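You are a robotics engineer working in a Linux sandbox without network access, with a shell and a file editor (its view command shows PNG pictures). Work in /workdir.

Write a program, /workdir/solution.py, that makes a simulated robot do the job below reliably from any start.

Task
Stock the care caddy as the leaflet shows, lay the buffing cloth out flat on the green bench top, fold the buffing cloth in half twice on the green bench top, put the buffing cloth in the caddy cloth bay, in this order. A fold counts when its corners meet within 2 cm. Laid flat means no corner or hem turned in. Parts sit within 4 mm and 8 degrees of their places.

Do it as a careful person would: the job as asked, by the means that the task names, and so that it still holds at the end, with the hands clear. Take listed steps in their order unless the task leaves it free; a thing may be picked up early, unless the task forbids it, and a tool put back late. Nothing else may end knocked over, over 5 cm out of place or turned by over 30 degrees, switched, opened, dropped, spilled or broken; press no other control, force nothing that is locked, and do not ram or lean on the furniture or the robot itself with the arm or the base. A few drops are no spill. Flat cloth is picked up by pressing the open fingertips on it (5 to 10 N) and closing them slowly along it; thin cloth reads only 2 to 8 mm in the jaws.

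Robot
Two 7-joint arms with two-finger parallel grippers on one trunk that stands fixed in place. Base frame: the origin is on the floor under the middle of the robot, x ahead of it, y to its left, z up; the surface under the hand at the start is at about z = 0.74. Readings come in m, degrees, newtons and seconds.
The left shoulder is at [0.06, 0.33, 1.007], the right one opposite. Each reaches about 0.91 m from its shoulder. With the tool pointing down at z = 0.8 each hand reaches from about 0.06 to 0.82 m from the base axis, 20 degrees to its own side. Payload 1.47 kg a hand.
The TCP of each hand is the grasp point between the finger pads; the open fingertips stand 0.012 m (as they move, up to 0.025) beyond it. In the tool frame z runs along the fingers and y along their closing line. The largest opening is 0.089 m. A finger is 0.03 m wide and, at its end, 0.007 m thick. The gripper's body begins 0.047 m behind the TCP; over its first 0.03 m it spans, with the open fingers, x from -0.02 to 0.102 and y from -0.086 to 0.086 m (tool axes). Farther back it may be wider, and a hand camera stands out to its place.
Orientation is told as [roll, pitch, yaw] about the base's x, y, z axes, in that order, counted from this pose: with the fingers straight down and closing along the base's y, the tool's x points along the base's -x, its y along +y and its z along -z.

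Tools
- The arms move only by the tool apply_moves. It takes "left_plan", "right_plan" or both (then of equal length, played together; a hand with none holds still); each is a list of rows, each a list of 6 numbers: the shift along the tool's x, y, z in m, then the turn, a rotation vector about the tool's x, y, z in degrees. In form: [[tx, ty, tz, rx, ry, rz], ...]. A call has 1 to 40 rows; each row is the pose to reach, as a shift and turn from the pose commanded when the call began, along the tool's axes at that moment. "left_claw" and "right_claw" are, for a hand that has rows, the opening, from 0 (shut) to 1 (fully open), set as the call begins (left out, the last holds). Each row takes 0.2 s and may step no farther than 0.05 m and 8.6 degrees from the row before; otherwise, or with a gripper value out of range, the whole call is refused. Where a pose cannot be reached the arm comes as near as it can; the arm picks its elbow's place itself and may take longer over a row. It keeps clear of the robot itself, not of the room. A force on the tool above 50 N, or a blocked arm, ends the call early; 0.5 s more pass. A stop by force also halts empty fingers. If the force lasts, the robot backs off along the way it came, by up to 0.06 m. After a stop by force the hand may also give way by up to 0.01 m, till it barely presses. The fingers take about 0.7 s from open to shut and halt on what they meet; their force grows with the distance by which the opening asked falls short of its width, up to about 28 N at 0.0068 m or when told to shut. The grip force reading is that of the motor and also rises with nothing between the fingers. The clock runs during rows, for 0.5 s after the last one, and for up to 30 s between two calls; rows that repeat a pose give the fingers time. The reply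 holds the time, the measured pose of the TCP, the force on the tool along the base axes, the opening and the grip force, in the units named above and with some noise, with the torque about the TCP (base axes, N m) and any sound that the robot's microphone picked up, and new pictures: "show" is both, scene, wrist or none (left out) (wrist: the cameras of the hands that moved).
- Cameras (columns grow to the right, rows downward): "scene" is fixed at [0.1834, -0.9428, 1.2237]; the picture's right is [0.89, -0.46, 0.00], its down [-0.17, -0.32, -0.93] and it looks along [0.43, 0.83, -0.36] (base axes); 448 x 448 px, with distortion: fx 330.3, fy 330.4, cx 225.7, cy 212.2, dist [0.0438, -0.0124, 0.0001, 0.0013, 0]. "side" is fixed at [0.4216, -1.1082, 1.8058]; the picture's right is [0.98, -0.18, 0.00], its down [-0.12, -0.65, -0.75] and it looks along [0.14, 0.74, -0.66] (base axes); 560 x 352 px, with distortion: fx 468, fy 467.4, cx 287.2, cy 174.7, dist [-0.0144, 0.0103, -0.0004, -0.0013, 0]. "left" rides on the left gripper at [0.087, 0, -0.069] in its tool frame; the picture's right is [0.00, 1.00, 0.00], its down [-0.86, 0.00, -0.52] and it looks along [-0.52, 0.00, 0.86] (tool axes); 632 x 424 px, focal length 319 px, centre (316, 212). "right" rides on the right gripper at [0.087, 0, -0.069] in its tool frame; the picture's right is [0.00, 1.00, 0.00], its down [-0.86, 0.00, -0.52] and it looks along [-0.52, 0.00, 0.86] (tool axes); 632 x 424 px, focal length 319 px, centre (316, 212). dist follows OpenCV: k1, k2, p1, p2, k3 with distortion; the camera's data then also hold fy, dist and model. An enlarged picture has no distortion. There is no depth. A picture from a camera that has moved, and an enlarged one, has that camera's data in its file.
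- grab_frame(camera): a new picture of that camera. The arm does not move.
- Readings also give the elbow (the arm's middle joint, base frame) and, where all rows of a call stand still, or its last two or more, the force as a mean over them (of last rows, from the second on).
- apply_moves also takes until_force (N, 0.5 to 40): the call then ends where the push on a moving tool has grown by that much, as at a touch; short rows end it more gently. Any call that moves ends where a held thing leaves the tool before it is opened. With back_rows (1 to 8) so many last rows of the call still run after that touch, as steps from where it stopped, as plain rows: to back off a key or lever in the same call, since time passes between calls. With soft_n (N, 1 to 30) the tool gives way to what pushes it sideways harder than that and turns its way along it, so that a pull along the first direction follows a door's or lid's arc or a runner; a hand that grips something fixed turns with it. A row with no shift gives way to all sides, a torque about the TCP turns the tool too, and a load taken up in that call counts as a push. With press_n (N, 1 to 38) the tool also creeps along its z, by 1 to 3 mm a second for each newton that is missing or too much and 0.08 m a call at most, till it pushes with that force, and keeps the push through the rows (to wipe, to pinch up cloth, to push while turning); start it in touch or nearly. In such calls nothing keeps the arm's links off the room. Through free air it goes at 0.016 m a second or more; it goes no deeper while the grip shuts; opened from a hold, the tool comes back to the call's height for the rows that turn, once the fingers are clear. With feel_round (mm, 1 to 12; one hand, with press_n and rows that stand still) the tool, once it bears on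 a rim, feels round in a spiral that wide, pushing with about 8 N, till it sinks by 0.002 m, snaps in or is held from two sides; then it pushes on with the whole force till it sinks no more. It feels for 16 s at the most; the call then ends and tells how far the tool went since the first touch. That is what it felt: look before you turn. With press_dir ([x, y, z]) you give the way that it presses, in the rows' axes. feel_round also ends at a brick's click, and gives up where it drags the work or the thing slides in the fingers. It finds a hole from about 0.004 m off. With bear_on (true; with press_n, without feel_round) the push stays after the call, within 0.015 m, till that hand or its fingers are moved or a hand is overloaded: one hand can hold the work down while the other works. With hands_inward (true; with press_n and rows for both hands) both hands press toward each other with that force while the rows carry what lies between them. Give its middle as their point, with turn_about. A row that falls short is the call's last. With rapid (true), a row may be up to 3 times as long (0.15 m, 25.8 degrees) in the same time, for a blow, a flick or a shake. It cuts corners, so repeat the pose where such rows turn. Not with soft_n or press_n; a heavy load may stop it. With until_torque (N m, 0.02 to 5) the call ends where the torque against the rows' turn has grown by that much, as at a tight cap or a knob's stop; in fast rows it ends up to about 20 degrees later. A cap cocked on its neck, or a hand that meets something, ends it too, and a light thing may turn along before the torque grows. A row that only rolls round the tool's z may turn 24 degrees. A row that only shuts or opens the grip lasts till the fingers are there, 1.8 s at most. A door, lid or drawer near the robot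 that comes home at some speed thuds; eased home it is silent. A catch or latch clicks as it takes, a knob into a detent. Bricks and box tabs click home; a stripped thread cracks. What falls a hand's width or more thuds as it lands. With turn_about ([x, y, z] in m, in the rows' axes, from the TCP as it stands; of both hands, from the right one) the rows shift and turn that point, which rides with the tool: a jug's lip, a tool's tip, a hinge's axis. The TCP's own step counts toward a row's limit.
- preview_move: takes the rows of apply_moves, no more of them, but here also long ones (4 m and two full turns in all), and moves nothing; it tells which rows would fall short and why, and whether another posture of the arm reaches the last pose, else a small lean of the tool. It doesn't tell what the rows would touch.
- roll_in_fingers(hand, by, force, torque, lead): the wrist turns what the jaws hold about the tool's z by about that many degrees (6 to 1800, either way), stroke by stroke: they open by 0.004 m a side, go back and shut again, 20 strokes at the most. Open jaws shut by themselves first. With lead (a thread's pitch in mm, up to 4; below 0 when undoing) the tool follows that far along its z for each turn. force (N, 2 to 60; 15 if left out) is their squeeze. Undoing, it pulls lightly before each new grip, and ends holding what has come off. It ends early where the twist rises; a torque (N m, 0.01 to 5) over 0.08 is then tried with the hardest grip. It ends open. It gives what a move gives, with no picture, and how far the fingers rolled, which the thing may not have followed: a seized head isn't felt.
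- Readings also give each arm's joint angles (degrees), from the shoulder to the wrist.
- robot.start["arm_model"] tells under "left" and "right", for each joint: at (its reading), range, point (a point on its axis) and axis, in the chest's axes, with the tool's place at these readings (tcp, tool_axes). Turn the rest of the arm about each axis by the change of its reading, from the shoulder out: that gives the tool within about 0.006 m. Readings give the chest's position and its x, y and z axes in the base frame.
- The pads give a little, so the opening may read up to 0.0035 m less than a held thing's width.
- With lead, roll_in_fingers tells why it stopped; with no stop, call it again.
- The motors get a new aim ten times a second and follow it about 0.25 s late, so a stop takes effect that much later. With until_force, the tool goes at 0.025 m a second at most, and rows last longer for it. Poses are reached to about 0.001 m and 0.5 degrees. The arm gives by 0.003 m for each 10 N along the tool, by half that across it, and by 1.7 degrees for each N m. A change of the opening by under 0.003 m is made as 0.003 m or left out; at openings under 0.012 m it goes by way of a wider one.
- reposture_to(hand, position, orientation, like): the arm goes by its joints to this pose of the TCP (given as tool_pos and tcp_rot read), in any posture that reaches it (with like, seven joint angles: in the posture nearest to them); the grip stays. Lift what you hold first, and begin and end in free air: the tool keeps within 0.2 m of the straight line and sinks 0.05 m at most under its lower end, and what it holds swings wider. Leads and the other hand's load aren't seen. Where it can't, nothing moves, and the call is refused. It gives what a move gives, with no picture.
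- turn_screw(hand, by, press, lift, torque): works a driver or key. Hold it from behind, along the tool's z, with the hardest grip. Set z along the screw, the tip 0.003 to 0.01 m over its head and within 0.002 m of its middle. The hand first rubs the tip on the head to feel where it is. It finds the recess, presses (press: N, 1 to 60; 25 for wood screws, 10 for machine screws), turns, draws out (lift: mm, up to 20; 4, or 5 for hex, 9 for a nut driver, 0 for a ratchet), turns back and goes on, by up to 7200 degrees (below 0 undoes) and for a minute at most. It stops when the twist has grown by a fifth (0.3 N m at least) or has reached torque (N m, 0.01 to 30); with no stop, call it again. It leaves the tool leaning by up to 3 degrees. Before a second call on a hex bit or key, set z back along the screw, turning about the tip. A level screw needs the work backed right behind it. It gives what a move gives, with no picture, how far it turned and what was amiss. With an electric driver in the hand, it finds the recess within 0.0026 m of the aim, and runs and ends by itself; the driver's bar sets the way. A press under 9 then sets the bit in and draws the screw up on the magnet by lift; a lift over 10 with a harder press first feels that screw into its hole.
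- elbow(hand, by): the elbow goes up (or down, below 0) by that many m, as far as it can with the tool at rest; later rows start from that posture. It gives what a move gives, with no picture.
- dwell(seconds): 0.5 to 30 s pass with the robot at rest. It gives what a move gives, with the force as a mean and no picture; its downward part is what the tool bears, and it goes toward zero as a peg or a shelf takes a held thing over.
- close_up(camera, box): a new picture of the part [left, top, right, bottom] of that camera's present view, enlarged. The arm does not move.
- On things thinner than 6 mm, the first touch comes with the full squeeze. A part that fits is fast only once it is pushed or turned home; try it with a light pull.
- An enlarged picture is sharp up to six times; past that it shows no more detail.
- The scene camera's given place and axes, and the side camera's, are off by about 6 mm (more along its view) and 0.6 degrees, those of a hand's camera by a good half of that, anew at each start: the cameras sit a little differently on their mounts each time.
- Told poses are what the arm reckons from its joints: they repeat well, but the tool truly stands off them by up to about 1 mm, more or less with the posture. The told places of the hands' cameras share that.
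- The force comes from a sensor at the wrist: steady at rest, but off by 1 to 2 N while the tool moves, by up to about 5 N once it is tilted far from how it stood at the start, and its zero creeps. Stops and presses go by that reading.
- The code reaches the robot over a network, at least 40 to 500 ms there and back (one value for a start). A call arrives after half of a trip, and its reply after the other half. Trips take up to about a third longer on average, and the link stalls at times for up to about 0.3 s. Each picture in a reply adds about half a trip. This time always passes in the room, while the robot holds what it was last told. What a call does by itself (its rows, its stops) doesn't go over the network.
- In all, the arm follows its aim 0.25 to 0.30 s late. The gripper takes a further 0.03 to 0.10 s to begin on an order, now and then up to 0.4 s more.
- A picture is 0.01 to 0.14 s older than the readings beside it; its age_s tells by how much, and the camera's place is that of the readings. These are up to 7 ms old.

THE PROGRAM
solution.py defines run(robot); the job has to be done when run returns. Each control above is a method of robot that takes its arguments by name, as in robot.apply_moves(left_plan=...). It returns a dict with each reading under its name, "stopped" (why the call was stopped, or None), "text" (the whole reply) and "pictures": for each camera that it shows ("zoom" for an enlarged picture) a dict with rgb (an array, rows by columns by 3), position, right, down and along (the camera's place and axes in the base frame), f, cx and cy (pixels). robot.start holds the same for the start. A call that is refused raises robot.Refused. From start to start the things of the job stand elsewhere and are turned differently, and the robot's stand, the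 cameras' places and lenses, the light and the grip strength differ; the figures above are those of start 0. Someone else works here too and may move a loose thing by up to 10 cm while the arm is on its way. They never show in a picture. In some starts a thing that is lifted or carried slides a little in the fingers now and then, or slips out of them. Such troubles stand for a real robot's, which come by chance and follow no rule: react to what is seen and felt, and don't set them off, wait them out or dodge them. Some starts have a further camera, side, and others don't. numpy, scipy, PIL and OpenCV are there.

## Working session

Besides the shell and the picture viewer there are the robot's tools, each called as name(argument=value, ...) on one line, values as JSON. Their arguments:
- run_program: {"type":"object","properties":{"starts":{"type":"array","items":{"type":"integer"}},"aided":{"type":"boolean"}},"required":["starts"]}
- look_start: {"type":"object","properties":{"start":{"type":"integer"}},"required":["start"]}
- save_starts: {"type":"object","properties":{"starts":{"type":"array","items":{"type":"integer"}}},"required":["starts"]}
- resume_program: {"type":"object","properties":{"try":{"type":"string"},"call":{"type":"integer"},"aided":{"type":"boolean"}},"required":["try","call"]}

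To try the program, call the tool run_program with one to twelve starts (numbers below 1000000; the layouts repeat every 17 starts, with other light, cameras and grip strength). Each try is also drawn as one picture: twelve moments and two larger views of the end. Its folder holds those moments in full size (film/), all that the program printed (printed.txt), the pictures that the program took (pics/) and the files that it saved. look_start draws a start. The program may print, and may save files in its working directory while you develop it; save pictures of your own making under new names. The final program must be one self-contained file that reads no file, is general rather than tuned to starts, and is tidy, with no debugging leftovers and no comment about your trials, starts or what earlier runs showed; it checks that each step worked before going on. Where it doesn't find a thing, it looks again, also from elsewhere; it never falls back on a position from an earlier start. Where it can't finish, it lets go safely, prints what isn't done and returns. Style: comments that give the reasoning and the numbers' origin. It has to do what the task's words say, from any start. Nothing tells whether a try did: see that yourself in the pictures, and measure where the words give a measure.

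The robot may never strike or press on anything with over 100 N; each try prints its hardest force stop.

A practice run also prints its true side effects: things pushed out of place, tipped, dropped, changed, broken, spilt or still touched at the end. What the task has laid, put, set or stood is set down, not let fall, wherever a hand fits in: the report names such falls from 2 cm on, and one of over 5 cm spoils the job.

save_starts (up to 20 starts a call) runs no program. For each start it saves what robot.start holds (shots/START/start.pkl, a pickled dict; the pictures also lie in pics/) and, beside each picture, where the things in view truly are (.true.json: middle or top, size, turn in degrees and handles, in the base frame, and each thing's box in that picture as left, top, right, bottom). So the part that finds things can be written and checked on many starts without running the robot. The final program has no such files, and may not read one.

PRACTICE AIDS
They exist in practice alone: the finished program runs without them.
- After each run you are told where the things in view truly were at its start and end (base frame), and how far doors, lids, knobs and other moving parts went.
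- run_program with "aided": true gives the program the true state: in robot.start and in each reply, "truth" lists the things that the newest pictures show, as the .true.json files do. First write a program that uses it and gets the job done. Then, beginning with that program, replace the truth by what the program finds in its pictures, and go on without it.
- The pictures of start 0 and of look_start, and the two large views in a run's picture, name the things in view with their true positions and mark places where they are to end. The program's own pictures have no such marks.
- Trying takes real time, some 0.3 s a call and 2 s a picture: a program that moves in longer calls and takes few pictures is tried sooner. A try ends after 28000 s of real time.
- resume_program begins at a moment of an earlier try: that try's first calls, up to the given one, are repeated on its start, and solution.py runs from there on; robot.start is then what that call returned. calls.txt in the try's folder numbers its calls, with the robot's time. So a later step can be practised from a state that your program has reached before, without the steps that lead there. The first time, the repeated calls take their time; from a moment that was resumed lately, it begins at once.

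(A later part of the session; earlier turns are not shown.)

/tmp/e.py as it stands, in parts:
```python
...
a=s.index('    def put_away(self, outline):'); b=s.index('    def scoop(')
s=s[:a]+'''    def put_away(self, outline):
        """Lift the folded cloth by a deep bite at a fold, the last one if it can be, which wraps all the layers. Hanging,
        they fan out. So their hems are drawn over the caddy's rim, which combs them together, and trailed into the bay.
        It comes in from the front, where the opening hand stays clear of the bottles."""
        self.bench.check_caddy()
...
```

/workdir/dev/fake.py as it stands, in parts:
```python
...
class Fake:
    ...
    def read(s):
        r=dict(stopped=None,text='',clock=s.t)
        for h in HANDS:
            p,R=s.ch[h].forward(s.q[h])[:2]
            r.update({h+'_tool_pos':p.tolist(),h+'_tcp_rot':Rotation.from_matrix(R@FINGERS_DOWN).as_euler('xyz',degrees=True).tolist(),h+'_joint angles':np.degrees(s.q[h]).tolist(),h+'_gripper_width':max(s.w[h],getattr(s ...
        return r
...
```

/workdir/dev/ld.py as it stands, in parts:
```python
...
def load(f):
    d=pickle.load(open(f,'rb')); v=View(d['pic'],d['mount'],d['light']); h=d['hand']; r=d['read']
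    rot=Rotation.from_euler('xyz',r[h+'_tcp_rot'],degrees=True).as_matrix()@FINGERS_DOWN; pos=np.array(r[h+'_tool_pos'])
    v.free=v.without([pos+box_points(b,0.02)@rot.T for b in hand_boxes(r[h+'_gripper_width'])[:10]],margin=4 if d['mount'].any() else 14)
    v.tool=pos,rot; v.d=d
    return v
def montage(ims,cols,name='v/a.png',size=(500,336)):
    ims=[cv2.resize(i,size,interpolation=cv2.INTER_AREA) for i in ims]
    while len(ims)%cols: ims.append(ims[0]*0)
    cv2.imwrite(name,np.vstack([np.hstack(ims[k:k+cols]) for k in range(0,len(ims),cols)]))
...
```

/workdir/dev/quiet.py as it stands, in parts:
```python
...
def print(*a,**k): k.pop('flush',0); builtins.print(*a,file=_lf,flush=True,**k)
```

```bash
cd /workdir; cat > dev/sum.py <<'EOF'
import sys,glob,re
for d in sorted(glob.glob(f'/workdir/runs/{sys.argv[1]}_*'),key=lambda s:int(s.split('start')[1])):
    out=[]
    for l in open(d+'/log.txt'):
        if 'LOOK' in l:
            m=re.search(r'folds=(\w+) open=([\d.]+)',l); a=re.search(r'apart (\d+)',l); n='neat=1' in l
            out.append(('B' if 'bay=1' in l else 'F'+m[1]+':' if m[1]!='None' else '')+(m[2].lstrip('0') if not a else '('+a[1]+')')+('*' if n else ''))
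        elif ' chose ' in l:
            v=eval('['+l.split('] [')[-1]); out.append(('a' if v[0] else 'I')+('<' if v[1]<0 else '>')+('c' if v[2]>270 else 's' if v[2]<200 else ''))
        elif ' wipe ' in l: out.append('W%d'%l.count('['))
        elif ' fold ' in l: out.append('fold')
        elif ' again ' in l: out.append('again')
        elif ' away ' in l: out.append('away')
        elif ' trail ' in l: out.append('T')
        elif ' trailed ' in l: out.append('t')
        elif ' join ' in l: out.append('J')
        elif ' stretched' in l: out[-1]+='+'
        elif 'With the cloth' in l:
            s='!!'+l[16:60].strip()
            if s not in out[-2:]: out.append(s)
        elif 'BOXED' in l: out.append('BOX') if 'BOX' not in out[-2:] else 0
        elif l.startswith('DONE'): out.append('DONE')
        elif l.startswith('rt'): out.append(l.strip())
        elif 'Error' in l or 'Failed:' in l: out.append('['+l.strip()[-60:]+']')
    print(d.split('/')[-1],' '.join(out))
EOF
python3 dev/sum.py 098
```

```text
098_start17 .26 T t .15 .24 T t .25 BOX .35 I>+ .35 T t .38 .45 I>c+ .74 W2 .78 W1+ .77 W1 .79 W1 .82 W1+++ .83 W1 .83 I>c+ .88 W2 .88 W2 .97 W1 .98* fold F1:(23)* W1 F1:(23)* W1++++ F1:(23)* I>c+ .57 I<+ .50 I<+ .54 I<+ .82 rt 1336 998.5 []
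098_start18 [<run_path>.Failed: the hand cannot get at the fret eraser] .21 T t .07 .21 T t .32 .37 I<+ .34 T t .24 .28 T t .30 .41 a>c+ .55 I>c+ .44 T t .32 t .28 t .36 .49 I<+ .86 W2 .89 W2 1.01* fold F0:.97* fold F1:(11)* again F1:(12) again F1:(20) again F1:(25) W1 F1:(18)* again F1:(23) W1 F1:(19)* rt 1313 864.5 ['eraser', 'brush']
098_start19 .24 T t .19 .27 T t .36 .42 T t .40 .44 T t .33 .43 T t .30 .35 T t .23 .30 T t .33 .40 T t .47 .52 T t .30 .36 T t .42 .48 I<+ .60 I< BOX+ .75 W2 .80 W1 .88 W1 .90 W1 .91 W1 .92 W1 .85 I<+ .88 rt 1312 901.3 []
098_start20 .23 T t .40 BOX .45 T t .40 .47 T t .25 .32 T t .30 BOX .35 T t .34 BOX .38 I>c+ .52 I>c+ .86 W2 .91 W2 .99* fold F1:(11)* again F1:(22) again F2:(24)* W1 F2:(23)* W1 F2:(22)* T t .27 BOX .30 T .31 T .32 T t .19 rt 1352 863.0 []
098_start21 .24 T t .39 .45 T t .32 .36 T t .28 .34 I>c+ .89 W1 .88 W1 .85 I>c+ .87 W2 1.01* I<+ .87 W2 .91 W2 .98 W1 .99* fold F1:(11)* again F2:(21)* away F2:(78) T t .25 BOX !!there is no clear way for the left arm. [<run_path>.Failed: the cloth is not folded and in its bay] BOX
098_start22 .21 T t .25 .35 T t .23 .34 T t .19 .27 T t .43 .52 a>s+ .39 T t .31 .45 T t .34 .42 T t .27 .41 T t .20 .30 I<+ .47 I<+ .70 I>c+ .75 W2+ .76 W1 .76 I>c+ .85 W2 .92 W1 .99* rt 1305 844.9 []
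098_start24 .24 T t .57 .60 I>c+ .72 W2++++ .76 W2++++ .79 W1 .83 W1 .87 W1 .82 I>c+ .87 W2 1.00* fold F0:.98 W2 F0:1.00 W1 BOX F0:1.00 I<+ .91 W1 .92 W1 1.00 W2 1.01 W1 1.00 I<+ .86 W2 .89 W2 .92 W1 BOX !!the right hand did not get to [0.4 0.2 1.2]. [<run_path>.Failed: the cloth is not folded and in its bay] rt 1278 953.3 []
098_start25 .21 T t .51 !!there is no clear way for the left arm. [<run_path>.Failed: the cloth is not folded and in its bay]
098_start29 .20 T t !!the right hand did not get to [0.4 0.2 1.2]. .26 T t !!the right hand did not get to [0.4 0.2 1.2]. .38 T t !!the right hand did not get to [0.4 0.2 1.2]. .29 T t .34 .36 I>s+ .26 T t .26 .30 T t !!the right hand did not get to [0.4 0.2 1.2]. .29 T t !!the right hand did not get to [0.4 0.2 1.2]. .36 T t !!the right hand did not get to [0.4 0.2 1.2]. .31 T t .29 .32 T t .40 .42 T t !!the right hand did not get to [0.4 0.2 1.2]. .37 T t !!the right hand did not get to [0.4 0.2 1.2]. .40 T t !!the right hand did not get to [0.4 0.2 1.2]. .29 rt 1311 761.4 []
098_start31 .22 T t .17 BOX !!there is no clear way for the left arm. [<run_path>.Failed: the cloth is not folded and in its bay] BOX
098_start32 .20 T t .23 .28 T t .30 .42 [ror: can't multiply sequence by non-int of type 'numpy.bool'] rt 314 242.7 []
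098_start33 .25 T t .23 BOX !!there is no clear way for the left arm. [<run_path>.Failed: the cloth is not folded and in its bay] BOX
```

```bash
cd /workdir; for s in 18 20 21; do echo == $s; grep -n -A60 -m1 ' fold ' runs/098_start$s/log.txt | cut -c1-260 | grep -v "WHY\|BOXED" | head -48; done
```

```text
== 18
105:#340 t=617 fold [-180]
106-#352 t=637 scoop l[638, 295, 742] yaw270 ln2 sw-42 F[0.9, -1.6, 4.8] w2.4 r[646, 38, 741] yaw270 ln2 sw-6 F[0.8, 0.3, 4.7] w1.2
107-#364 t=653 LOOK folds=0 open=0.97 whole=True bay=0 neat=1 sides [290, 295, 285, 291] stray 7 mid [517, 168] truth [[377, 313, 749], [383, 23, 741], [663, 23, 743], [654, 299, 754]] 0.95 0.755 apart 
108-#364 t=653 fold [179]
109-#375 t=673 scoop l[634, 296, 741] yaw270 ln2 sw-52 F[1.2, -1.1, 6.0] w2.4 r[636, 39, 741] yaw270 ln2 sw-2 F[0.7, -0.3, 4.8] w2.4
110-#376 t=677 laid r[404, 40, 750] yaw270 ln0 sw-2 F[-0.3, -0.6, 0.2] w2.4 l[395, 297, 752] yaw269 ln1 sw-44 F[0.1, -0.8, 0.3] w2.4
111-#386 t=691 LOOK folds=1 open=0.50 whole=True bay=0 neat=1 sides [145, 294, 149, 298] stray 7 mid [444, 168] truth [[365, 314, 745], [377, 25, 741], [380, 22, 751], [365, 309, 747]] 0.51 0.753 apart 11
112-#387 t=696 again [428, 21, 744] [6]
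113-#398 t=711 scoop l[427, 60, 742] yaw182 ln7 sw-45 F[-0.4, -1.8, 6.3] w3.2
114-#408 t=724 LOOK folds=1 open=0.49 whole=True bay=0 neat=0 sides [144, 276, 153, 298] stray 14 mid [444, 171] truth [[365, 311, 744], [377, 39, 741], [379, 34, 752], [365, 305, 747]] 0.48 0.764 apart 12
115-#409 t=729 again [429, 28, 744] [6]
116-#419 t=742 scoop l[428, 67, 742] yaw183 ln7 sw-41 F[-0.1, -1.5, 6.7] w2.8
117-#429 t=755 LOOK folds=1 open=0.48 whole=True bay=0 neat=0 sides [143, 269, 156, 296] stray 21 mid [444, 174] truth [[365, 311, 744], [373, 52, 741], [381, 36, 750], [365, 305, 746]] 0.48 0.769 apart 20
118-#430 t=760 again [432, 33, 744] [6]
119-#441 t=775 scoop l[431, 72, 742] yaw183 ln7 sw-45 F[0.0, -2.1, 6.6] w3.2
120-#451 t=787 LOOK folds=1 open=0.47 whole=True bay=0 neat=0 sides [144, 263, 158, 289] stray 21 mid [444, 176] truth [[365, 311, 744], [373, 60, 741], [383, 38, 749], [365, 305, 746]] 0.47 0.77 apart 25
121-#451 t=787 wipe [458, 124, -40]
122-#466 t=807 LOOK folds=1 open=0.51 whole=True bay=0 neat=1 sides [144, 293, 154, 298] stray 5 mid [447, 170] truth [[366, 315, 745], [385, 31, 741], [394, 19, 751], [365, 308, 747]] 0.5 0.755 apart 18
123-#467 t=811 again [435, 24, 744] [6]
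124-#477 t=826 scoop l[433, 62, 742] yaw184 ln7 sw-43 F[-0.2, -2.0, 7.9] w2.8
125-#490 t=843 LOOK folds=1 open=0.49 whole=True bay=0 neat=0 sides [142, 278, 159, 292] stray 18 mid [447, 173] truth [[366, 311, 744], [381, 48, 744], [392, 29, 750], [365, 305, 747]] 0.48 0.767 apart 23
126-#490 t=843 wipe [430, 74, 170]
127-#504 t=861 LOOK folds=1 open=0.50 whole=True bay=0 neat=1 sides [143, 290, 156, 292] stray 10 mid [445, 170] truth [[366, 312, 744], [380, 39, 741], [389, 24, 748], [365, 306, 747]] 0.49 0.757 apart 19
128-rt 1313 864.5 ['eraser', 'brush']
== 20
83:#305 t=518 fold [-12]
84-#316 t=535 scoop l[454, 312, 742] yaw258 ln2 sw-24 F[-0.5, -0.4, 4.4] w2.5 r[408, 56, 742] yaw260 ln2 sw-0 F[-1.1, 1.3, 4.8] w2.5
85-#317 t=539 laid r[644, 12, 749] yaw260 ln0 sw0 F[0.1, 0.8, 0.1] w2.5 l[686, 262, 752] yaw258 ln0 sw-40 F[0.2, -0.3, 1.3] w2.5
86-#328 t=556 LOOK folds=1 open=0.50 whole=True bay=0 neat=1 sides [301, 149, 291, 146] stray 4 mid [633, 145] truth [[668, -12, 746], [741, 267, 749], [730, 267, 751], [662, -9, 755]] 0.51 0.758 apart 11
87-#329 t=561 again [616, -2, 744] [6]
88-#340 t=577 scoop l[628, 36, 741] yaw165 ln7 sw-29 F[-1.2, -2.1, 6.4] w4.0
89-#353 t=594 LOOK folds=1 open=0.48 whole=True bay=0 neat=0 sides [292, 149, 271, 147] stray 9 mid [634, 147] truth [[662, 1, 741], [740, 262, 749], [730, 262, 751], [660, -2, 763]] 0.48 0.763 apart 22
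90-#355 t=601 again [619, 7, 744] [6]
91-#365 t=615 scoop l[631, 44, 742] yaw165 ln7 sw-40 F[-0.9, -1.9, 6.6] w9.7
92-#367 t=619 laid l[684, 248, 754] yaw165 ln0 sw-36 F[0.5, -0.8, 0.3] w9.4
93-#377 t=635 LOOK folds=2 open=0.26 whole=True bay=0 neat=1 sides [148, 150, 151, 146] stray 4 mid [652, 215] truth [[735, 254, 762], [742, 265, 742], [734, 267, 743], [738, 271, 747]] 0.26 0.762 apart 24
94-#378 t=640 wipe [687, 246, 74]
95-#395 t=667 LOOK folds=2 open=0.26 whole=True bay=0 neat=1 sides [148, 150, 152, 147] stray 4 mid [665, 253] truth [[748, 296, 761], [753, 306, 741], [746, 307, 743], [750, 311, 746]] 0.27 0.761 apart 23
96-#396 t=672 wipe [682, 296, 78]
97-#412 t=696 LOOK folds=2 open=0.26 whole=True bay=0 neat=1 sides [150, 150, 153, 147] stray 4 mid [681, 324] truth [[764, 368, 761], [769, 377, 741], [761, 378, 743], [765, 383, 746]] 0.26 0.761 apart 22
98-#415 t=703 trail [591, 268, 748] [0]
99-#421 t=723 shut l[624, 288, 745] yaw121 ln0 sw-41 F[-0.2, -0.5, 2.6] w2.2
100-#422 t=731 trailed l[464, 332, 756] yaw170 ln0 sw-38 F[0.3, -0.6, 0.3] w2.2
101-#428 t=738 LOOK folds=None open=0.27 whole=False bay=0 neat=0 sides [180, 142, 167, 129] stray 23 mid [462, 243] truth [[470, 231, 741], [525, 199, 755], [412, 147, 742], [415, 227, 741]] 0.29 0.782 apart 
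102-#428 t=738 drawn l[464, 331, 756] yaw170 ln0 sw-38 F[0.2, -0.6, 0.3] w2.2 [191] [754, 193] [901, 167]
104-#436 t=750 LOOK folds=None open=0.30 whole=True bay=0 neat=0 sides [175, 150, 176, 166] stray 32 mid [462, 243] truth [[470, 223, 741], [524, 194, 753], [409, 138, 743], [414, 220, 741]] 0.29 0.785 apart 
105-#437 t=754 trail [410, 137, 742] [0]
106-#442 t=763 shut l[422, 174, 744] yaw162 ln0 sw-49 F[0.7, -0.5, 2.9] w0.0
107-#444 t=772 shut l[424, 174, 744] yaw162 ln1 sw-49 F[-0.1, 0.9, 7.2] w1.1
108-#452 t=784 LOOK folds=None open=0.31 whole=True bay=0 neat=0 sides [182, 154, 178, 168] stray 33 mid [465, 247] truth [[474, 228, 741], [522, 195, 753], [408, 141, 742], [416, 223, 741]] 0.31 0.781 apart 
109-#454 t=789 trail [408, 140, 742] [0]
110-#459 t=802 shut l[422, 176, 744] yaw159 ln0 sw-46 F[0.3, -0.7, 2.6] w0.0
111-#461 t=811 shut l[423, 177, 744] yaw159 ln0 sw-46 F[0.6, 0.5, 6.7] w0.0
112-#469 t=822 LOOK folds=None open=0.32 whole=True bay=0 neat=0 sides [183, 158, 179, 166] stray 33 mid [466, 249] truth [[476, 229, 741], [523, 197, 753], [408, 141, 742], [416, 225, 741]] 0.31 0.78 apart 
113-#471 t=827 trail [559, 186, 742] [0]
114-#476 t=839 shut l[532, 215, 748] yaw224 ln0 sw-55 F[0.3, -1.8, 4.1] w6.1
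115-#477 t=846 trailed l[463, 332, 755] yaw170 ln0 sw-33 F[-0.2, -0.8, 0.8] w4.0
116-#483 t=854 LOOK folds=None open=0.19 whole=False bay=0 neat=0 sides [168, 230, 439, 227] stray 207 mid [472, 247] truth [[492, 145, 741], [452, 333, 767], [462, 244, 791], [458, 237, 745]] 0.24 0.791 apart 
117-rt 1352 863.0 []
== 21
78:#363 t=597 fold [-5]
79-#375 t=615 scoop l[348, 292, 741] yaw265 ln2 sw-34 F[0.3, -0.1, 5.7] w2.3 r[316, 38, 742] yaw265 ln2 sw-1 F[-1.0, -0.8, 5.3] w1.9
80-#376 t=619 laid r[555, 16, 750] yaw265 ln0 sw-1 F[0.6, -0.7, -0.6] w1.9 l[579, 272, 751] yaw265 ln0 sw-41 F[0.0, -0.2, 0.2] w2.3
81-#386 t=632 LOOK folds=1 open=0.51 whole=True bay=0 neat=1 sides [298, 150, 298, 145] stray 5 mid [525, 149] truth [[580, -3, 741], [615, 287, 741], [609, 284, 749], [569, -5, 743]] 0.51 0.756 apart 11
82-#387 t=637 again [527, 0, 744] [6]
83-#397 t=652 scoop l[534, 39, 741] yaw172 ln7 sw-38 F[0.1, -0.5, 7.8] w4.9
84-#399 t=656 laid l[560, 265, 754] yaw172 ln0 sw-31 F[0.5, -0.1, 0.4] w4.9
85-#409 t=670 LOOK folds=2 open=0.26 whole=True bay=0 neat=1 sides [149, 154, 151, 147] stray 9 mid [536, 233] truth [[613, 285, 759], [618, 294, 741], [614, 292, 745], [605, 300, 754]] 0.26 0.767 apart 21
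86-#411 t=673 away [525, 159, 740] [0, -96]
87-#424 t=693 scoop r[531, 215, 743] yaw174 ln7 sw-2 F[0.2, -2.8, 7.2] w10.3
88-#427 t=703 laid r[552, -135, 756] yaw270 ln0 sw-2 F[1.6, -0.7, 3.2] w4.6
89-#436 t=713 LOOK folds=2 open=0.28 whole=True bay=0 neat=0 sides [196, 180, 158, 145] stray 53 mid [492, -129] truth [[455, -113, 760], [439, -43, 756], [398, -99, 788], [443, -108, 799]] 0.28 0.799 apart 78
90-#437 t=723 trail [578, -197, 754] [0]
91-#444 t=743 shut l[552, -171, 751] yaw226 ln0 sw-14 F[0.8, 0.3, 1.7] w4.6
92-#445 t=749 trailed l[461, 332, 757] yaw170 ln0 sw-5 F[0.1, 0.5, 0.4] w4.2
93-#448 t=753 LOOK folds=None open=0.25 whole=False bay=0 neat=0 sides [230, 232, 155, 65] stray 93 mid [465, 244] truth [[434, 246, 743], [474, 181, 741], [455, 146, 741], [434, 257, 742]] 0.29 0.782 apart 
94-#448 t=753 drawn l[461, 332, 757] yaw170 ln0 sw-5 F[0.0, 0.3, 0.2] w4.2 [184] [674, 146] [554, 186]
99-With the cloth: there is no clear way for the left arm.
104-With the cloth: there is no clear way for the left arm.
109-With the cloth: there is no clear way for the left arm.
114-With the cloth: there is no clear way for the left arm.
119-With the cloth: there is no clear way for the left arm.
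124-With the cloth: there is no clear way for the left arm.
129-With the cloth: there is no clear way for the left arm.
134-With the cloth: there is no clear way for the left arm.
```

```bash
cd /workdir; N=245 TOP=1 python3 dev/story.py 098/18:270 098/20:270 098/21:250 098/17:270; ls runs/098_start18 | head -100 | tr '\n' ' '
```

```text
50
calls.txt film film.png log.txt p000l.pkl p000r.pkl p007r.pkl p009r.pkl p011r.pkl p014r.pkl p016r.pkl p019r.pkl p021r.pkl p024r.pkl p029r.pkl p031r.pkl p034r.pkl p036r.pkl p039r.pkl p044r.pkl p046r.pkl p049r.pkl p051r.pkl p054r.pkl p059r.pkl p061r.pkl p064r.pkl p066r.pkl p069r.pkl p074r.pkl p076r.pkl p079r.pkl p081r.pkl p087r.pkl p088r.pkl p090r.pkl p092r.pkl p094r.pkl p096r.pkl p098r.pkl p099r.pkl p110r.pkl p111r.pkl p117r.pkl p118r.pkl p128r.pkl p129r.pkl p135r.pkl p136r.pkl p164r.pkl p165r.pkl p177r.pkl p178r.pkl p184r.pkl p185r.pkl p194r.pkl p195r.pkl p201r.pkl p202r.pkl p223r.pkl p225r.pkl p226r.pkl p245r.pkl p247r.pkl p248r.pkl p259r.pkl p260r.pkl p264r.pkl p265r.pkl p269r.pkl p270r.pkl p278r.pkl p279r.pkl p301r.pkl p302r.pkl p322r.pkl p323r.pkl p339r.pkl p340r.pkl p363r.pkl p364r.pkl p385r.pkl p386r.pkl p407r.pkl p408r.pkl p428r.pkl p429r.pkl p450r.pkl p451r.pkl p465r.pkl p466r.pkl p489r.pkl p490r.pkl p503r.pkl p504r.pkl pics printed.txt solution.py w399_scoop_l.pkl w420_scoop_l.pkl 
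```

View /workdir/v/a.png

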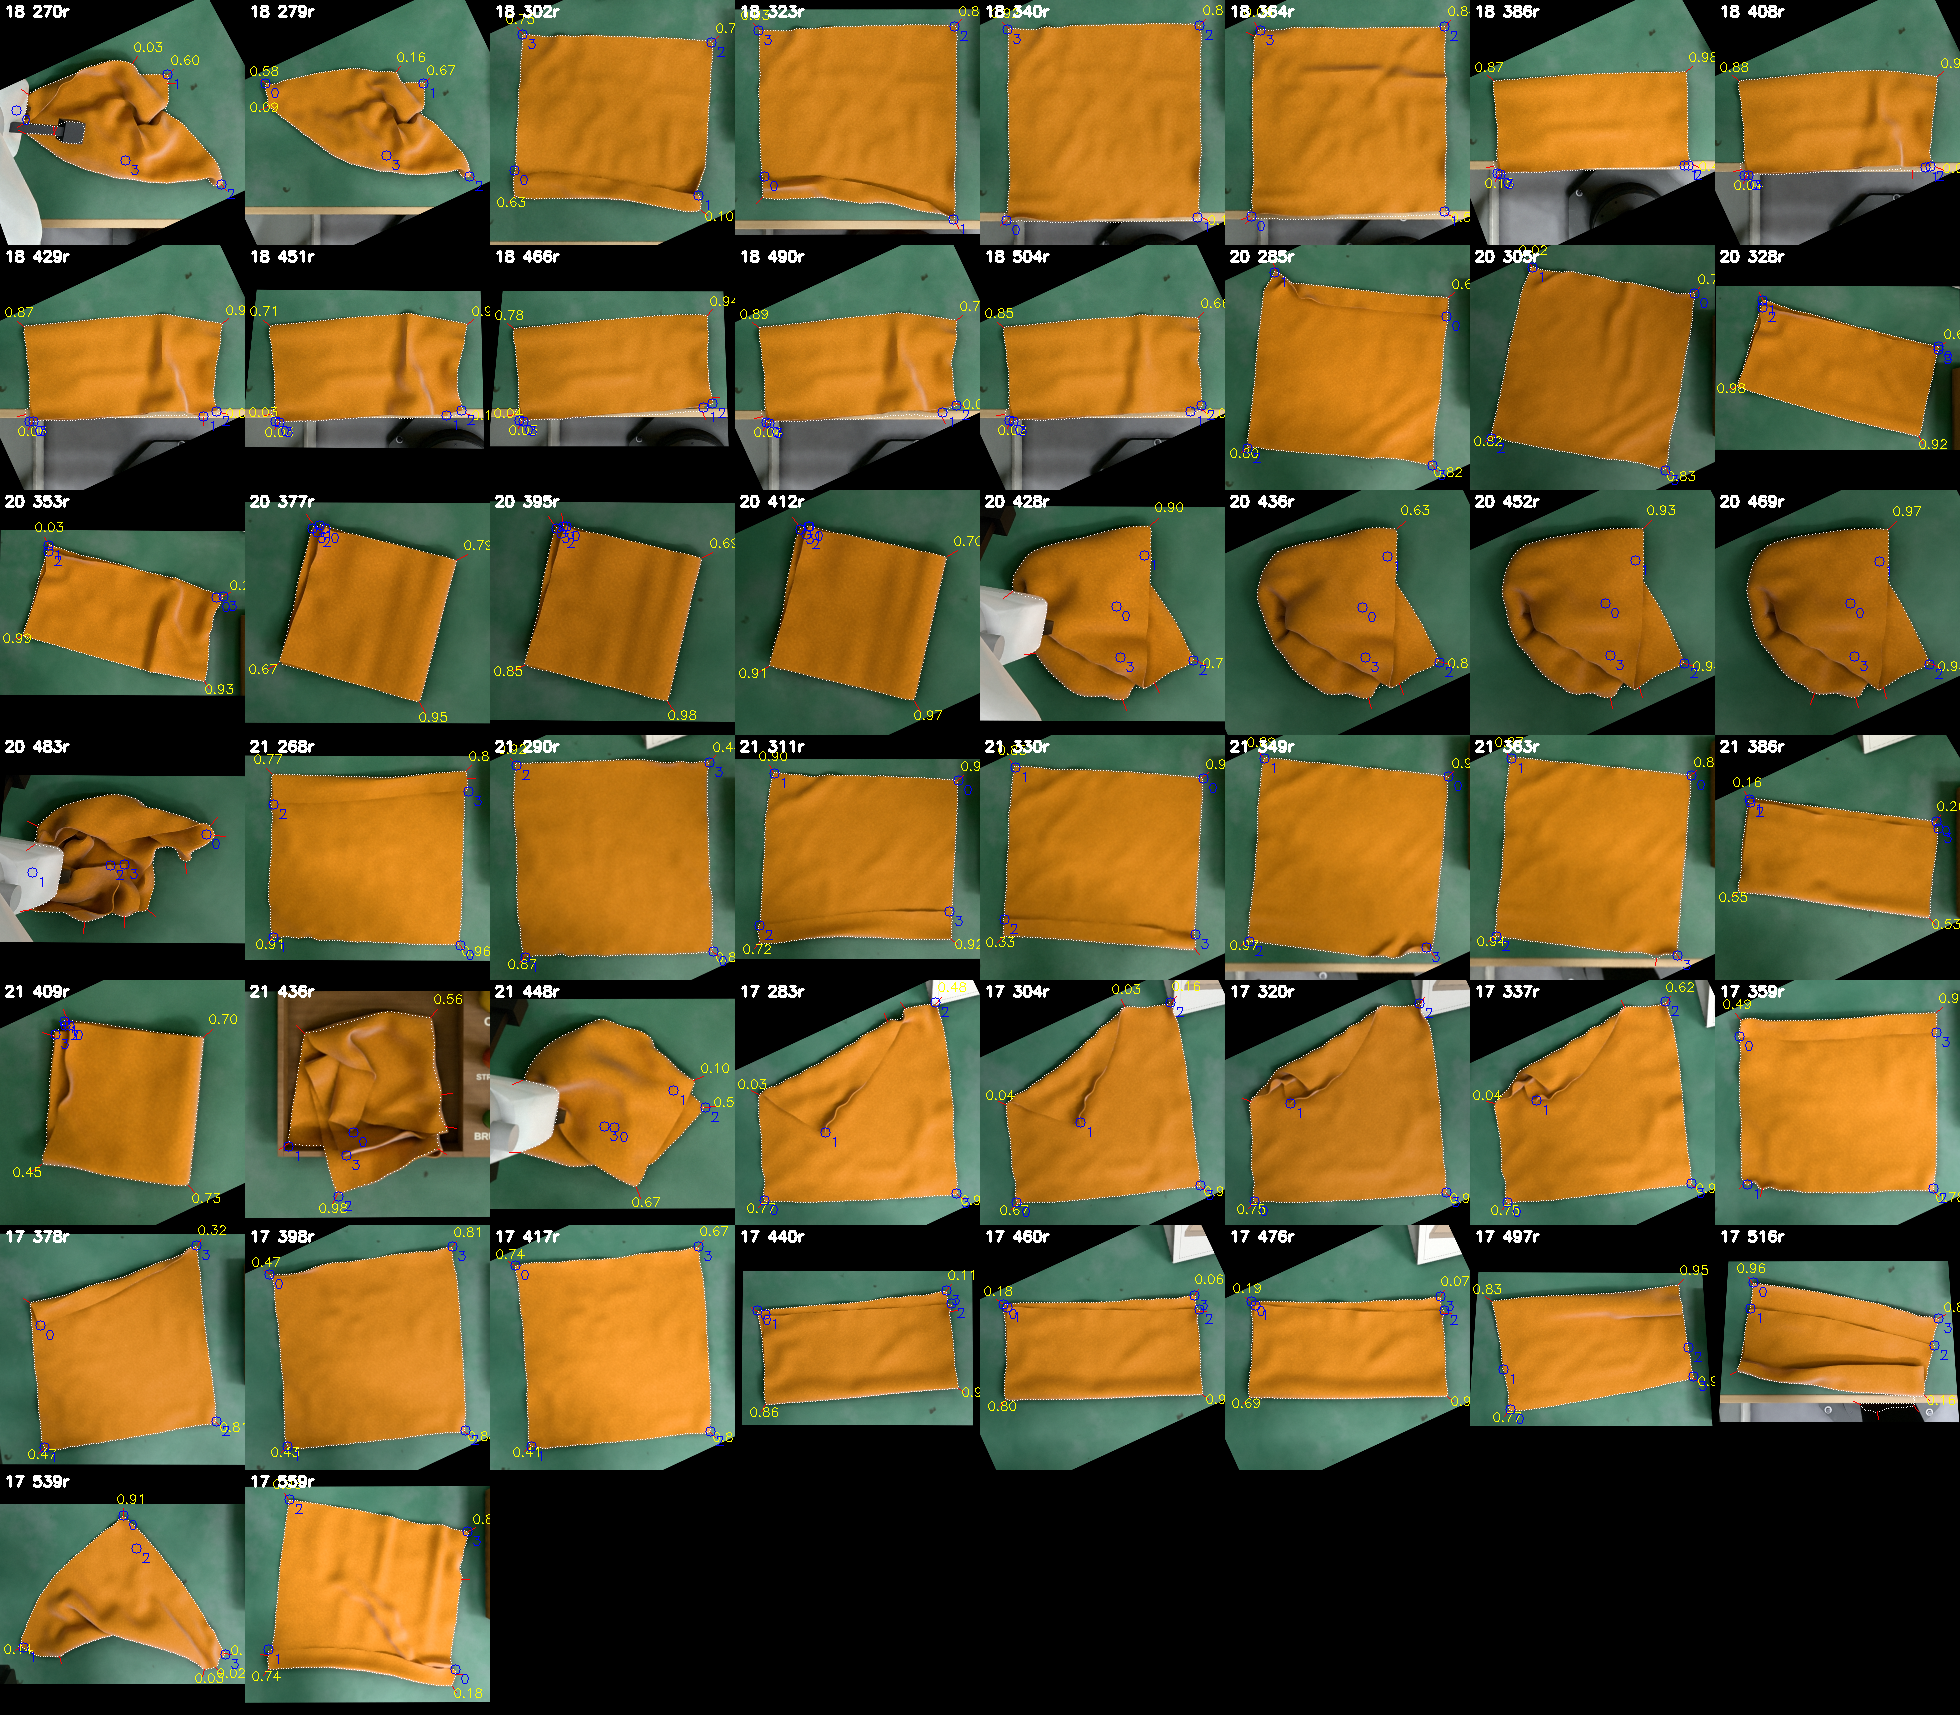

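```bash
cd /workdir; cat dev/ld.py | head -40; cat dev/rows.py; cat dev/x28.py; cat vv.sh; cat dev/mkres.py dev/res.py; ls runs | tail -40 | tr '\n' ' '
```

```text
import sys,pickle,glob,json,time
exec(''.join(open(f'/workdir/dev/{n}.py').read() for n in ('a_motion','b_view','c_find')))
np.set_printoptions(precision=2,suppress=True,linewidth=170)
class FakeRobot: pass
def shot(s):
    d=pickle.load(open(f'/workdir/shots/{s}/start.pkl','rb')); T={}
    for f in glob.glob(f'/workdir/shots/{s}/pics/*.true.json'):
        for t in json.load(open(f))['things']: T[t['name']]=t
    r=FakeRobot(); r.start=d; g=Rig(r)
    return g,[hand_view(g,h,d) for h in HANDS],T
def load(f):
    d=pickle.load(open(f,'rb')); v=View(d['pic'],d['mount'],d['light']); h=d['hand']; r=d['read']
    rot=Rotation.from_euler('xyz',r[h+'_tcp_rot'],degrees=True).as_matrix()@FINGERS_DOWN; pos=np.array(r[h+'_tool_pos'])
    v.free=v.without([pos+box_points(b,0.02)@rot.T for b in hand_boxes(r[h+'_gripper_width'])[:10]],margin=4 if d['mount'].any() else 14)
    v.tool=pos,rot; v.d=d
    return v
def montage(ims,cols,name='v/a.png',size=(500,336)):
    ims=[cv2.resize(i,size,interpolation=cv2.INTER_AREA) for i in ims]
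    while len(ims)%cols: ims.append(ims[0]*0)
    cv2.imwrite(name,np.vstack([np.hstack(ims[k:k+cols]) for k in range(0,len(ims),cols)]))
exec(open('/workdir/dev/f_cloth.py').read())
def outline_of(v,z=BENCH+0.002):
    m=v.free.copy(); T=v.d['truth'].get('care caddy')
    cube=np.indices((2,2,2)).reshape(3,-1).T*2-1
    wood=v.without([np.array(T['centre'])+cube*[0.1,0.166,0.017]],base=np.ones_like(m))==0 if T else m<-1
    p=Outline.paint(v,m,wood); return None if p is None else Outline(v,p,m,z)
def draw_outline(v,o,truth=None,size=500,span=0.42,c=None,marks=()):
    c=o.middle if c is None else c; k=size/span
    G=np.stack(np.meshgrid(c[0]+(size/2-np.arange(size))/k,c[1]+(size/2-np.arange(size))/k,indexing='ij'),-1); G=np.dstack([G,np.full((size,size),c[2])])
    im=np.ascontiguousarray(v.sample(v.rgb,v.project(G))[:,:,::-1]); P=lambda p:(int(round(size/2-(p[1]-c[1])*k)),int(round(size/2-(p[0]-c[0])*k)))
    if o is not None:
        for p in o.points[::4]: cv2.circle(im,P(p),0,(255,255,255),-1)
        for t in o.tips():
            cv2.line(im,P(t.point),P(t.point-0.012*t.inward),(0,0,255),1); cv2.putText(im,'%.2f'%t.merit if t.merit>0.02 else '',P(t.point-0.022*t.inward+(0,0.012,0)),0,0.42,(0,255,255),1)
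    for i,p in enumerate(truth if truth is not None else []):
        q=v.onto(v.project(np.array(p)),c[2]); cv2.circle(im,P(q),5,(255,0,0),1); cv2.putText(im,str(i),(P(q)[0]+5,P(q)[1]+14),0,0.45,(255,0,0),1)
    for p in marks: cv2.drawMarker(im,P(p),(255,0,255),cv2.MARKER_CROSS,10,2)
    return im
# rows.py RUN/S ... : per run one row of close-ups/snapshots and the last top view
exec(open('/workdir/dev/ld.py').read())
import os
rows=[]; W,H=map(int,os.environ.get('S','300x200').split('x'))
for spec in sys.argv[1:]:
    run=glob.glob('runs/'+(spec.replace('/','_start') if '/' in spec else spec+'_*'))[0]; row=[]; first=not os.environ.get('FIRST')
    for f in sorted(glob.glob(run+'/[wx]*.pkl')+glob.glob(run+'/p*r.pkl'),key=lambda f:int(os.path.basename(f)[1:4])):
        b=os.path.basename(f)
        if b[0]=='p':
            v=load(f)
            if v.f<345: continue
            if first: first=False; continue
            o=outline_of(v); im=draw_outline(v,o,v.d['truth'].get('buffing cloth',{}).get('own_corners'),size=H,span=max(0.21,np.ptp(o.points,axis=0).max()+0.04)); im=np.hstack([im,np.zeros((H,W-H,3),np.uint8)])
        else: im=cv2.resize(pickle.load(open(f,'rb'))['pic']['rgb'][:,:,::-1],(W,H),interpolation=cv2.INTER_AREA)
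        cv2.putText(im,spec+' '+b[1:-4],(4,16),0,0.5,(255,255,255),2); row.append(im)
    n=1980//W; rows+=[row[k:k+n] for k in range(0,len(row),n)]
    print(spec,''.join(l[:230].rstrip()+'\n' for l in list(open(run+'/log.txt'))[1:] if not l.startswith('rt')))
n=max(map(len,rows)); montage([x for r in rows for x in r+[r[0]*0]*(n-len(r))],n,size=(W,H))
SNAP=V.get('snap',()); WRIST=V.get('wrist',()); VAR.update(V)
def wr(c,tag,h,box=(106,100,526,380)):
    g=c.rig; p=g.call('close_up',camera=h,box=list(box))['pictures']['zoom']; pickle.dump(dict(pic=p),open(f'w{g.n:03d}_{tag}.pkl','wb'))
def tc(c): return np.round(np.array(c.rig.truth['buffing cloth']['own_corners'])*1e3).astype(int).tolist()
def ap(c): return _apart(c.rig.truth['buffing cloth']['own_corners'],c.folds)
def step(c,P,at=()):
    for i in range(len(next(iter(P.values())))):
        c.carry({h:[p[i]] for h,p in P.items()})
        if i in at: _snap(c,f'c{i}'); print(i,tc(c),ap(c),[(np.round(c.fingertip(h)*1e3).tolist(),c.rig.opening(h)) for h in P])
def omega(c,b,g):
    c.folds=2; o=show(c); print(V); m=o.middles(); bite=V.get('bite',0.085); press=V.get('press',10); cad=b.caddy
    mid=at(m.mean(0),BENCH); C=np.mean(g.truth['buffing cloth']['own_corners'],0)
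    axes=sorted([unit(m[0]-m[2]),unit(m[1]-m[3])],key=lambda a:-abs(a[0])); axes=[a*np.sign(a@(C-mid)) for a in axes]
    u,v=axes[::V.get('axis',1)]; p=mid+V.get('du',0)*u+V.get('dv',0)*v
    way=heading(np.degrees(cad.pose[2])); bay=cad.point(Caddy.BAY,Caddy.BAY_FLOOR)
    for h in HANDS[::-1]:
        b.park(OTHER[h]); turned=wrap(bearing(way)-bearing(u),180); R=turn(UP,np.radians(turned)); e=bay+R@(p-mid)
        pts=[p,p+0.1*UP,e+0.1*UP,e+0.035*UP,e+0.014*UP]
        plan=c.plan({h:c.routes(h,pts,bearing(u),turned,openings=(bite,bite),turning=(2,3))})
        if plan: break
    P=plan[0][h]; print(h,turned)
    c.press_on(*plan,bite=bite,press=press); ops=np.linspace(bite,0,V.get('n',9))
    c.slide({h:0*way},ops,press); g.grip(h,0,rows=4,press_n=press); wr(c,'shut_%.1f'%(g.opening(h)*1e3),h); _snap(c,'shut'); print(tc(c),ap(c))
    step(c,{h:P[2:]},(0,1)); rp=V.get('rp',8)
    g.grip(h,0,rows=6,press_n=rp); wr(c,'down',h); print(tc(c),ap(c))
    c.slide({h:0*way},np.linspace(0.005,bite,V.get('m',7)),rp); wr(c,'open',h); print(tc(c),ap(c)); c.lift_off(); c.spot=bay; show(c)
def stroke(c,strokes,openings=(0.013, 0.033, 0.052, 0.068, 0.08, FULL_OPENING),press=5):
    routes={h:c.routes(h,[at(p+by*heading(w),BENCH) for by in (0,(openings[-1]-openings[0])/2)],w,openings=(openings[0],openings[-1])) for h,(p,w) in strokes.items()}
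    plan=c.plan(routes)
    if plan is None: print('no stroke'); return
    ways={h:heading(w) for h,(_,w) in strokes.items()}
    paths={h:[(pos,turn(np.cross(ways[h],UP),np.radians(0.7))@rot) for pos,rot in path] for h,path in plan[0].items()}
    c.press_on(paths,plan[1],bite=openings[0],press=press); c.slide(ways,openings,press=press); c.lift_off()
def f1(c,b,g,again=True):
    c.folds=0; o=show(c); print(V); Q=o.quadrangle()[0]; sc=V.get('scoop'); bite=V.get('bite',0.036 if sc else 0.045)
    d=(bite-0.016)/2 if sc else bite/2+0.011; apex=(bite-0.008)/2 if sc else d; hgt=apex if sc else bite/2; ins=V.get('inset',0.017)
    i=np.argmax(o.middles()[:,0]*V.get('far',-1)); ends=sorted([(Q[i],Q[(i+1)%4],Q[i-1]),(Q[i-1],Q[i-2],Q[i])],key=lambda e:-e[0][1])
    routes={}; strokes={}; ways={}
    for h,(a,z,other) in zip(HANDS,ends):
        way=ways[h]=unit(z-a); side=unit(other-a); s=at(a+d*way+ins*side,BENCH); e=at(z-(apex+hgt-V.get('over',0))*way+(ins+0.001)*side,BENCH)
        s2=at(a+(apex+hgt)*way+ins*side,BENCH); arc=[s2+k*(e-s2)+V.get('arc',0.357)*np.linalg.norm(e-s2)*UP for k in (0.35,0.65)]
        routes[h]=c.routes(h,[s]+arc+[e+0.014*UP,e+(apex+hgt+0.005)*way+0.012*UP],bearing(way),openings=(bite,0.02))
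        strokes[h]=(z-(2*apex+0.018)*way+V.get('wi',0.03)*side,bearing(way))
    plan=c.plan(routes); P=plan[0]
    if sc:
        for h in HANDS: P[h][1]=(P[h][1][0],turn(np.cross(ways[h],UP),np.radians(1))@P[h][1][1])
        c.press_on(*plan,bite=bite,press=5); c.slide(ways,np.linspace(bite,0,5),5); g.grip(HANDS,0,rows=4,press_n=5)
    else:
        c.press_on(*plan); c.shut()
    print([g.opening(h) for h in HANDS]); c.folds=1; c.spot=(o.centre+o.middles()[i-2])/2
    if V.get('pics'): wr(c,'shut','right')
    c.carry({h:p[2:-1] for h,p in P.items()})
    if V.get('pics'): wr(c,'laid','right')
    c.unroll(P)
    if V.get('pics'): show(c)
    stroke(c,strokes,*([(0.013,0.033,0.052,0.068)] if sc else [])); show(c)
def f2(c,b,g):
    c.folds=1; o=show(c); print(V); m=o.middles(); taken=V.get('taken',0.045)
    ends=sorted(max(m[0::2],m[1::2],key=lambda e:np.linalg.norm(e[0]-e[1])),key=lambda p:p[1])[::V.get('end',1)]
    hem,target=ends; way=unit(target-hem); side=np.cross(UP,way)*V.get('along',0); hem=hem+side; target=target+side
    start,end=at(hem+taken*way,BENCH),at(target-(taken-V.get('over',0))*way,BENCH)
    arc=[start+k*(end-start)+0.357*np.linalg.norm(end-start)*UP for k in (0.35,0.65)]
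    pts=arc+[end+V.get('z1',0.018)*UP,end+(taken+V.get('on',0.008))*way+V.get('z2',0.016)*UP]
    plan=c.edge_plan(hem,way,taken,pts,0,0.02); (h,P),=plan[0].items(); bite=taken+0.008; press=V.get('press',7)
    P[1]=(P[1][0],turn(np.cross(way,UP),np.radians(V.get('tilt',2)))@P[1][1])
    c.press_on(*plan,bite=bite,press=press); c.slide({h:way},np.linspace(bite,0,int(bite/0.011)+2),press); g.grip(h,0,rows=4,press_n=press)
    wr(c,'shut_%.1f'%(g.opening(h)*1e3),h); c.folds=2; c.spot=(hem+3*target)/4
    step(c,{h:P[2:-1]},(0,)); wr(c,'laid_%.1f'%(g.opening(h)*1e3),h)
    print(tc(c)); g.grip(h,V.get('op',0.02),rows=2)
    g.play({h:P[-1:]},step=0.01,anyway=True); wr(c,'on',h); print(tc(c)); g.grip(h,V.get('op',0.02),rows=5,press_n=7); wr(c,'pat',h); print(tc(c)); c.lift_off(); show(c)
def scoop2(c,plan,ways,taken,dz,press,cap=0.2,n=0.009):
    g=c.rig; bite=taken+c.BESIDE; base={h:p[1][1] for h,p in plan[0].items()}
    tilt=lambda h,o:turn(np.cross(ways[h],UP),np.arcsin(min(dz/(o+0.007),cap)))@base[h]
    P={h:[p[0],(p[1][0]+tip_length(bite)*(base[h]-tilt(h,bite))[:,2],tilt(h,bite))] for h,p in plan[0].items()}
    c.press_on(P,plan[1],bite=bite,press=press); ops=np.linspace(bite,0,int(bite/n)+2); out=[]
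    for a,o in zip(ops,ops[1:]):
        paths={}
        for h,w in ways.items():
            pos,rot=g.pose(h); r2=tilt(h,o); s=np.sign(rot[:,1]@w)
            out.append(round(float(np.array(g.now[h+'_wrist_torque'])@np.cross(w,UP)/max(abs(g.now[h+'_wrist_force'][2]),0.1)/(a/2+0.004)),1))
            paths[h]=[(pos+rot@(0,s*a/2,tip_length(a))-r2@(0,s*o/2,tip_length(o)),r2)]
        g.play(paths,step=0.01,grip=o,hold=1,anyway=True,press_n=press)
    g.grip(list(ways),0,rows=4,press_n=press); print('share',out,[g.opening(h) for h in ways])
def tries(c,b,g):
    c.folds=1; o=show(c); print(V); m=o.middles(); b.park('right'); h='left'
    ends=sorted(max(m[0::2],m[1::2],key=lambda e:np.linalg.norm(e[0]-e[1])),key=lambda p:p[1])
    for k,(end,along,taken,dz,press) in enumerate(V['tries']):
        hem,target=ends[end],ends[1-end]; way=unit(target-hem); hem=hem+(along,0,0)
        plan=c.edge_plan(hem,way,taken,[hem+0.03*UP+0.04*way],0,0.02); (h,P),=plan[0].items()
        scoop2(c,plan,{h:way},taken,dz,press); w1=g.opening(h)
        d=0.03*UP+0.012*way; g.go(h,g.pose(h)[0]+d,step=0.01,anyway=True); w2=g.opening(h)
        wr(c,f'{k}_{w1*1e3:.1f}_{w2*1e3:.1f}',h,(166,140,466,340)); print((end,along,taken,dz,press),w1,w2,tc(c))
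        g.go(h,g.pose(h)[0]-d,step=0.01,anyway=True)
        c.slide({h:-way},np.linspace(0.012,taken+0.012,3),3); c.lift_off()
    show(c)
#!/bin/sh
echo "V=dict($2)" > /workdir/dev/v.py; cd /workdir; ./mk.sh quiet.py r1.py c1.py res.py v.py $1 >/dev/null
# mkres.py RUN/S@CALL=fn ... -> dev/res.py : benches as those runs knew them, picked by the clock
exec(open('/workdir/dev/ld.py').read())
import os
R=[]
for spec in sys.argv[1:]:
    spec,fn=spec.split('='); run,call=spec.split('@'); run=run.replace('/','_start'); n=int(run.split('start')[1]); call=int(call)
    t=float([l for l in open(f'runs/{run}/calls.txt') if l.split()[0]==str(call)][0].split()[1])
    ds=[pickle.load(open(f,'rb')) for f in sorted(glob.glob(f'runs/{run}/p*r.pkl'))]; d=([x for x in ds if x['read']['clock']<=t+1] or ds)[-1]
    g,vs,T=shot(n%17); lf=Leaflet.find(vs); c0=T['care caddy']['centre']; c=d['truth'].get('care caddy') or T['care caddy']
    sp=(d['truth'].get('buffing cloth') or T['buffing cloth'])['centre']
    R.append((t,fn,[c['centre'][0],c['centre'][1],float(np.radians(c['yaw']+90))],c0[0]-0.254,c0[1]+0.667,lf.tolist(),d['mount'].tolist(),'side' in g.robot.start['pictures'],list(sp)))
open('/workdir/dev/res.py','w').write(f'''
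RES={R!r}
def run(robot):
    b=Bench.__new__(Bench); g=b.rig=Rig(robot); b.steps=leaflet_steps(); b.parts=sum(b.steps,[])
    t=g.call('dwell',seconds=0.5)['clock']; _,fn,cad,b.front,g.wall_y,lf,mt,g.hasside,sp=min(RES,key=lambda r:abs(r[0]+1-t))
    b.caddy=Caddy(cad); b.leaflet=np.array(lf); g.obstacles=Leaflet.blocks(b.leaflet); g.mount['right']=np.array(mt)
    for p in b.parts: p.pose=p.seat(b.caddy); p.seated=True
    c=Cloth(b); c.spot=at(sp,BENCH); print(fn,time.strftime('%X'))
    try: globals()[fn](c,b,g)
    except Exception: print(traceback.format_exc()[-900:])
    print('rt',round(time.time()-g.t0),g.now['clock']-t,time.strftime('%X'))
def show(c):
    o=c.look(); c.debug('sides',[],o); return o
''')
print([r[:2] for r in R])

RES=[(382.7, 'tries', [0.582, -0.202, 0.0], 0.32799999999999996, 0.465, [0.7950000000000004, -0.019999999999999574, -0.15721975511965977], [-0.0017631498604575861, -0.003125851746071797, -0.0036970261173708578, -0.0016833186144210362, -0.004354119888630835, -0.002287636646796725], True, [0.64, 0.162, 0.743])]
def run(robot):
    b=Bench.__new__(Bench); g=b.rig=Rig(robot); b.steps=leaflet_steps(); b.parts=sum(b.steps,[])
    t=g.call('dwell',seconds=0.5)['clock']; _,fn,cad,b.front,g.wall_y,lf,mt,g.hasside,sp=min(RES,key=lambda r:abs(r[0]+1-t))
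    b.caddy=Caddy(cad); b.leaflet=np.array(lf); g.obstacles=Leaflet.blocks(b.leaflet); g.mount['right']=np.array(mt)
    for p in b.parts: p.pose=p.seat(b.caddy); p.seated=True
    c=Cloth(b); c.spot=at(sp,BENCH); print(fn,time.strftime('%X'))
    try: globals()[fn](c,b,g)
    except Exception: print(traceback.format_exc()[-900:])
    print('rt',round(time.time()-g.t0),g.now['clock']-t,time.strftime('%X'))
def show(c):
    o=c.look(); c.debug('sides',[],o); return o
081_start2 082_start5 083_start17 083_start18 083_start19 083_start20 083_start21 083_start22 083_start23 083_start24 083_start25 083_start26 083_start27 083_start28 084_start2 085_start2 086_start24 087_start2 088_start2 089_start2 090_start2 091_start2 092_start2 093_start2 094_start2 095_start2 096_start2 097_start2 098_start17 098_start18 098_start19 098_start20 098_start21 098_start22 098_start24 098_start25 098_start29 098_start31 098_start32 098_start33 
```

```bash
cd /workdir; cat > /tmp/w.py <<'EOF'
exec(open('/workdir/dev/ld.py').read())
import sys,os
ims=[]
for f in sorted(sum([glob.glob(a) for a in sys.argv[1:]],[])):
    im=np.ascontiguousarray(pickle.load(open(f,'rb'))['pic']['rgb'][:,:,::-1]); im=cv2.resize(im,(480,320),interpolation=cv2.INTER_AREA); cv2.putText(im,f[5:-4],(4,16),0,0.5,(255,255,255),2); ims.append(im)
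montage(ims,4,size=(480,320))
EOF
python3 /tmp/w.py 'runs/098_start*/w*scoop*.pkl'
```

```text
(no output)
```

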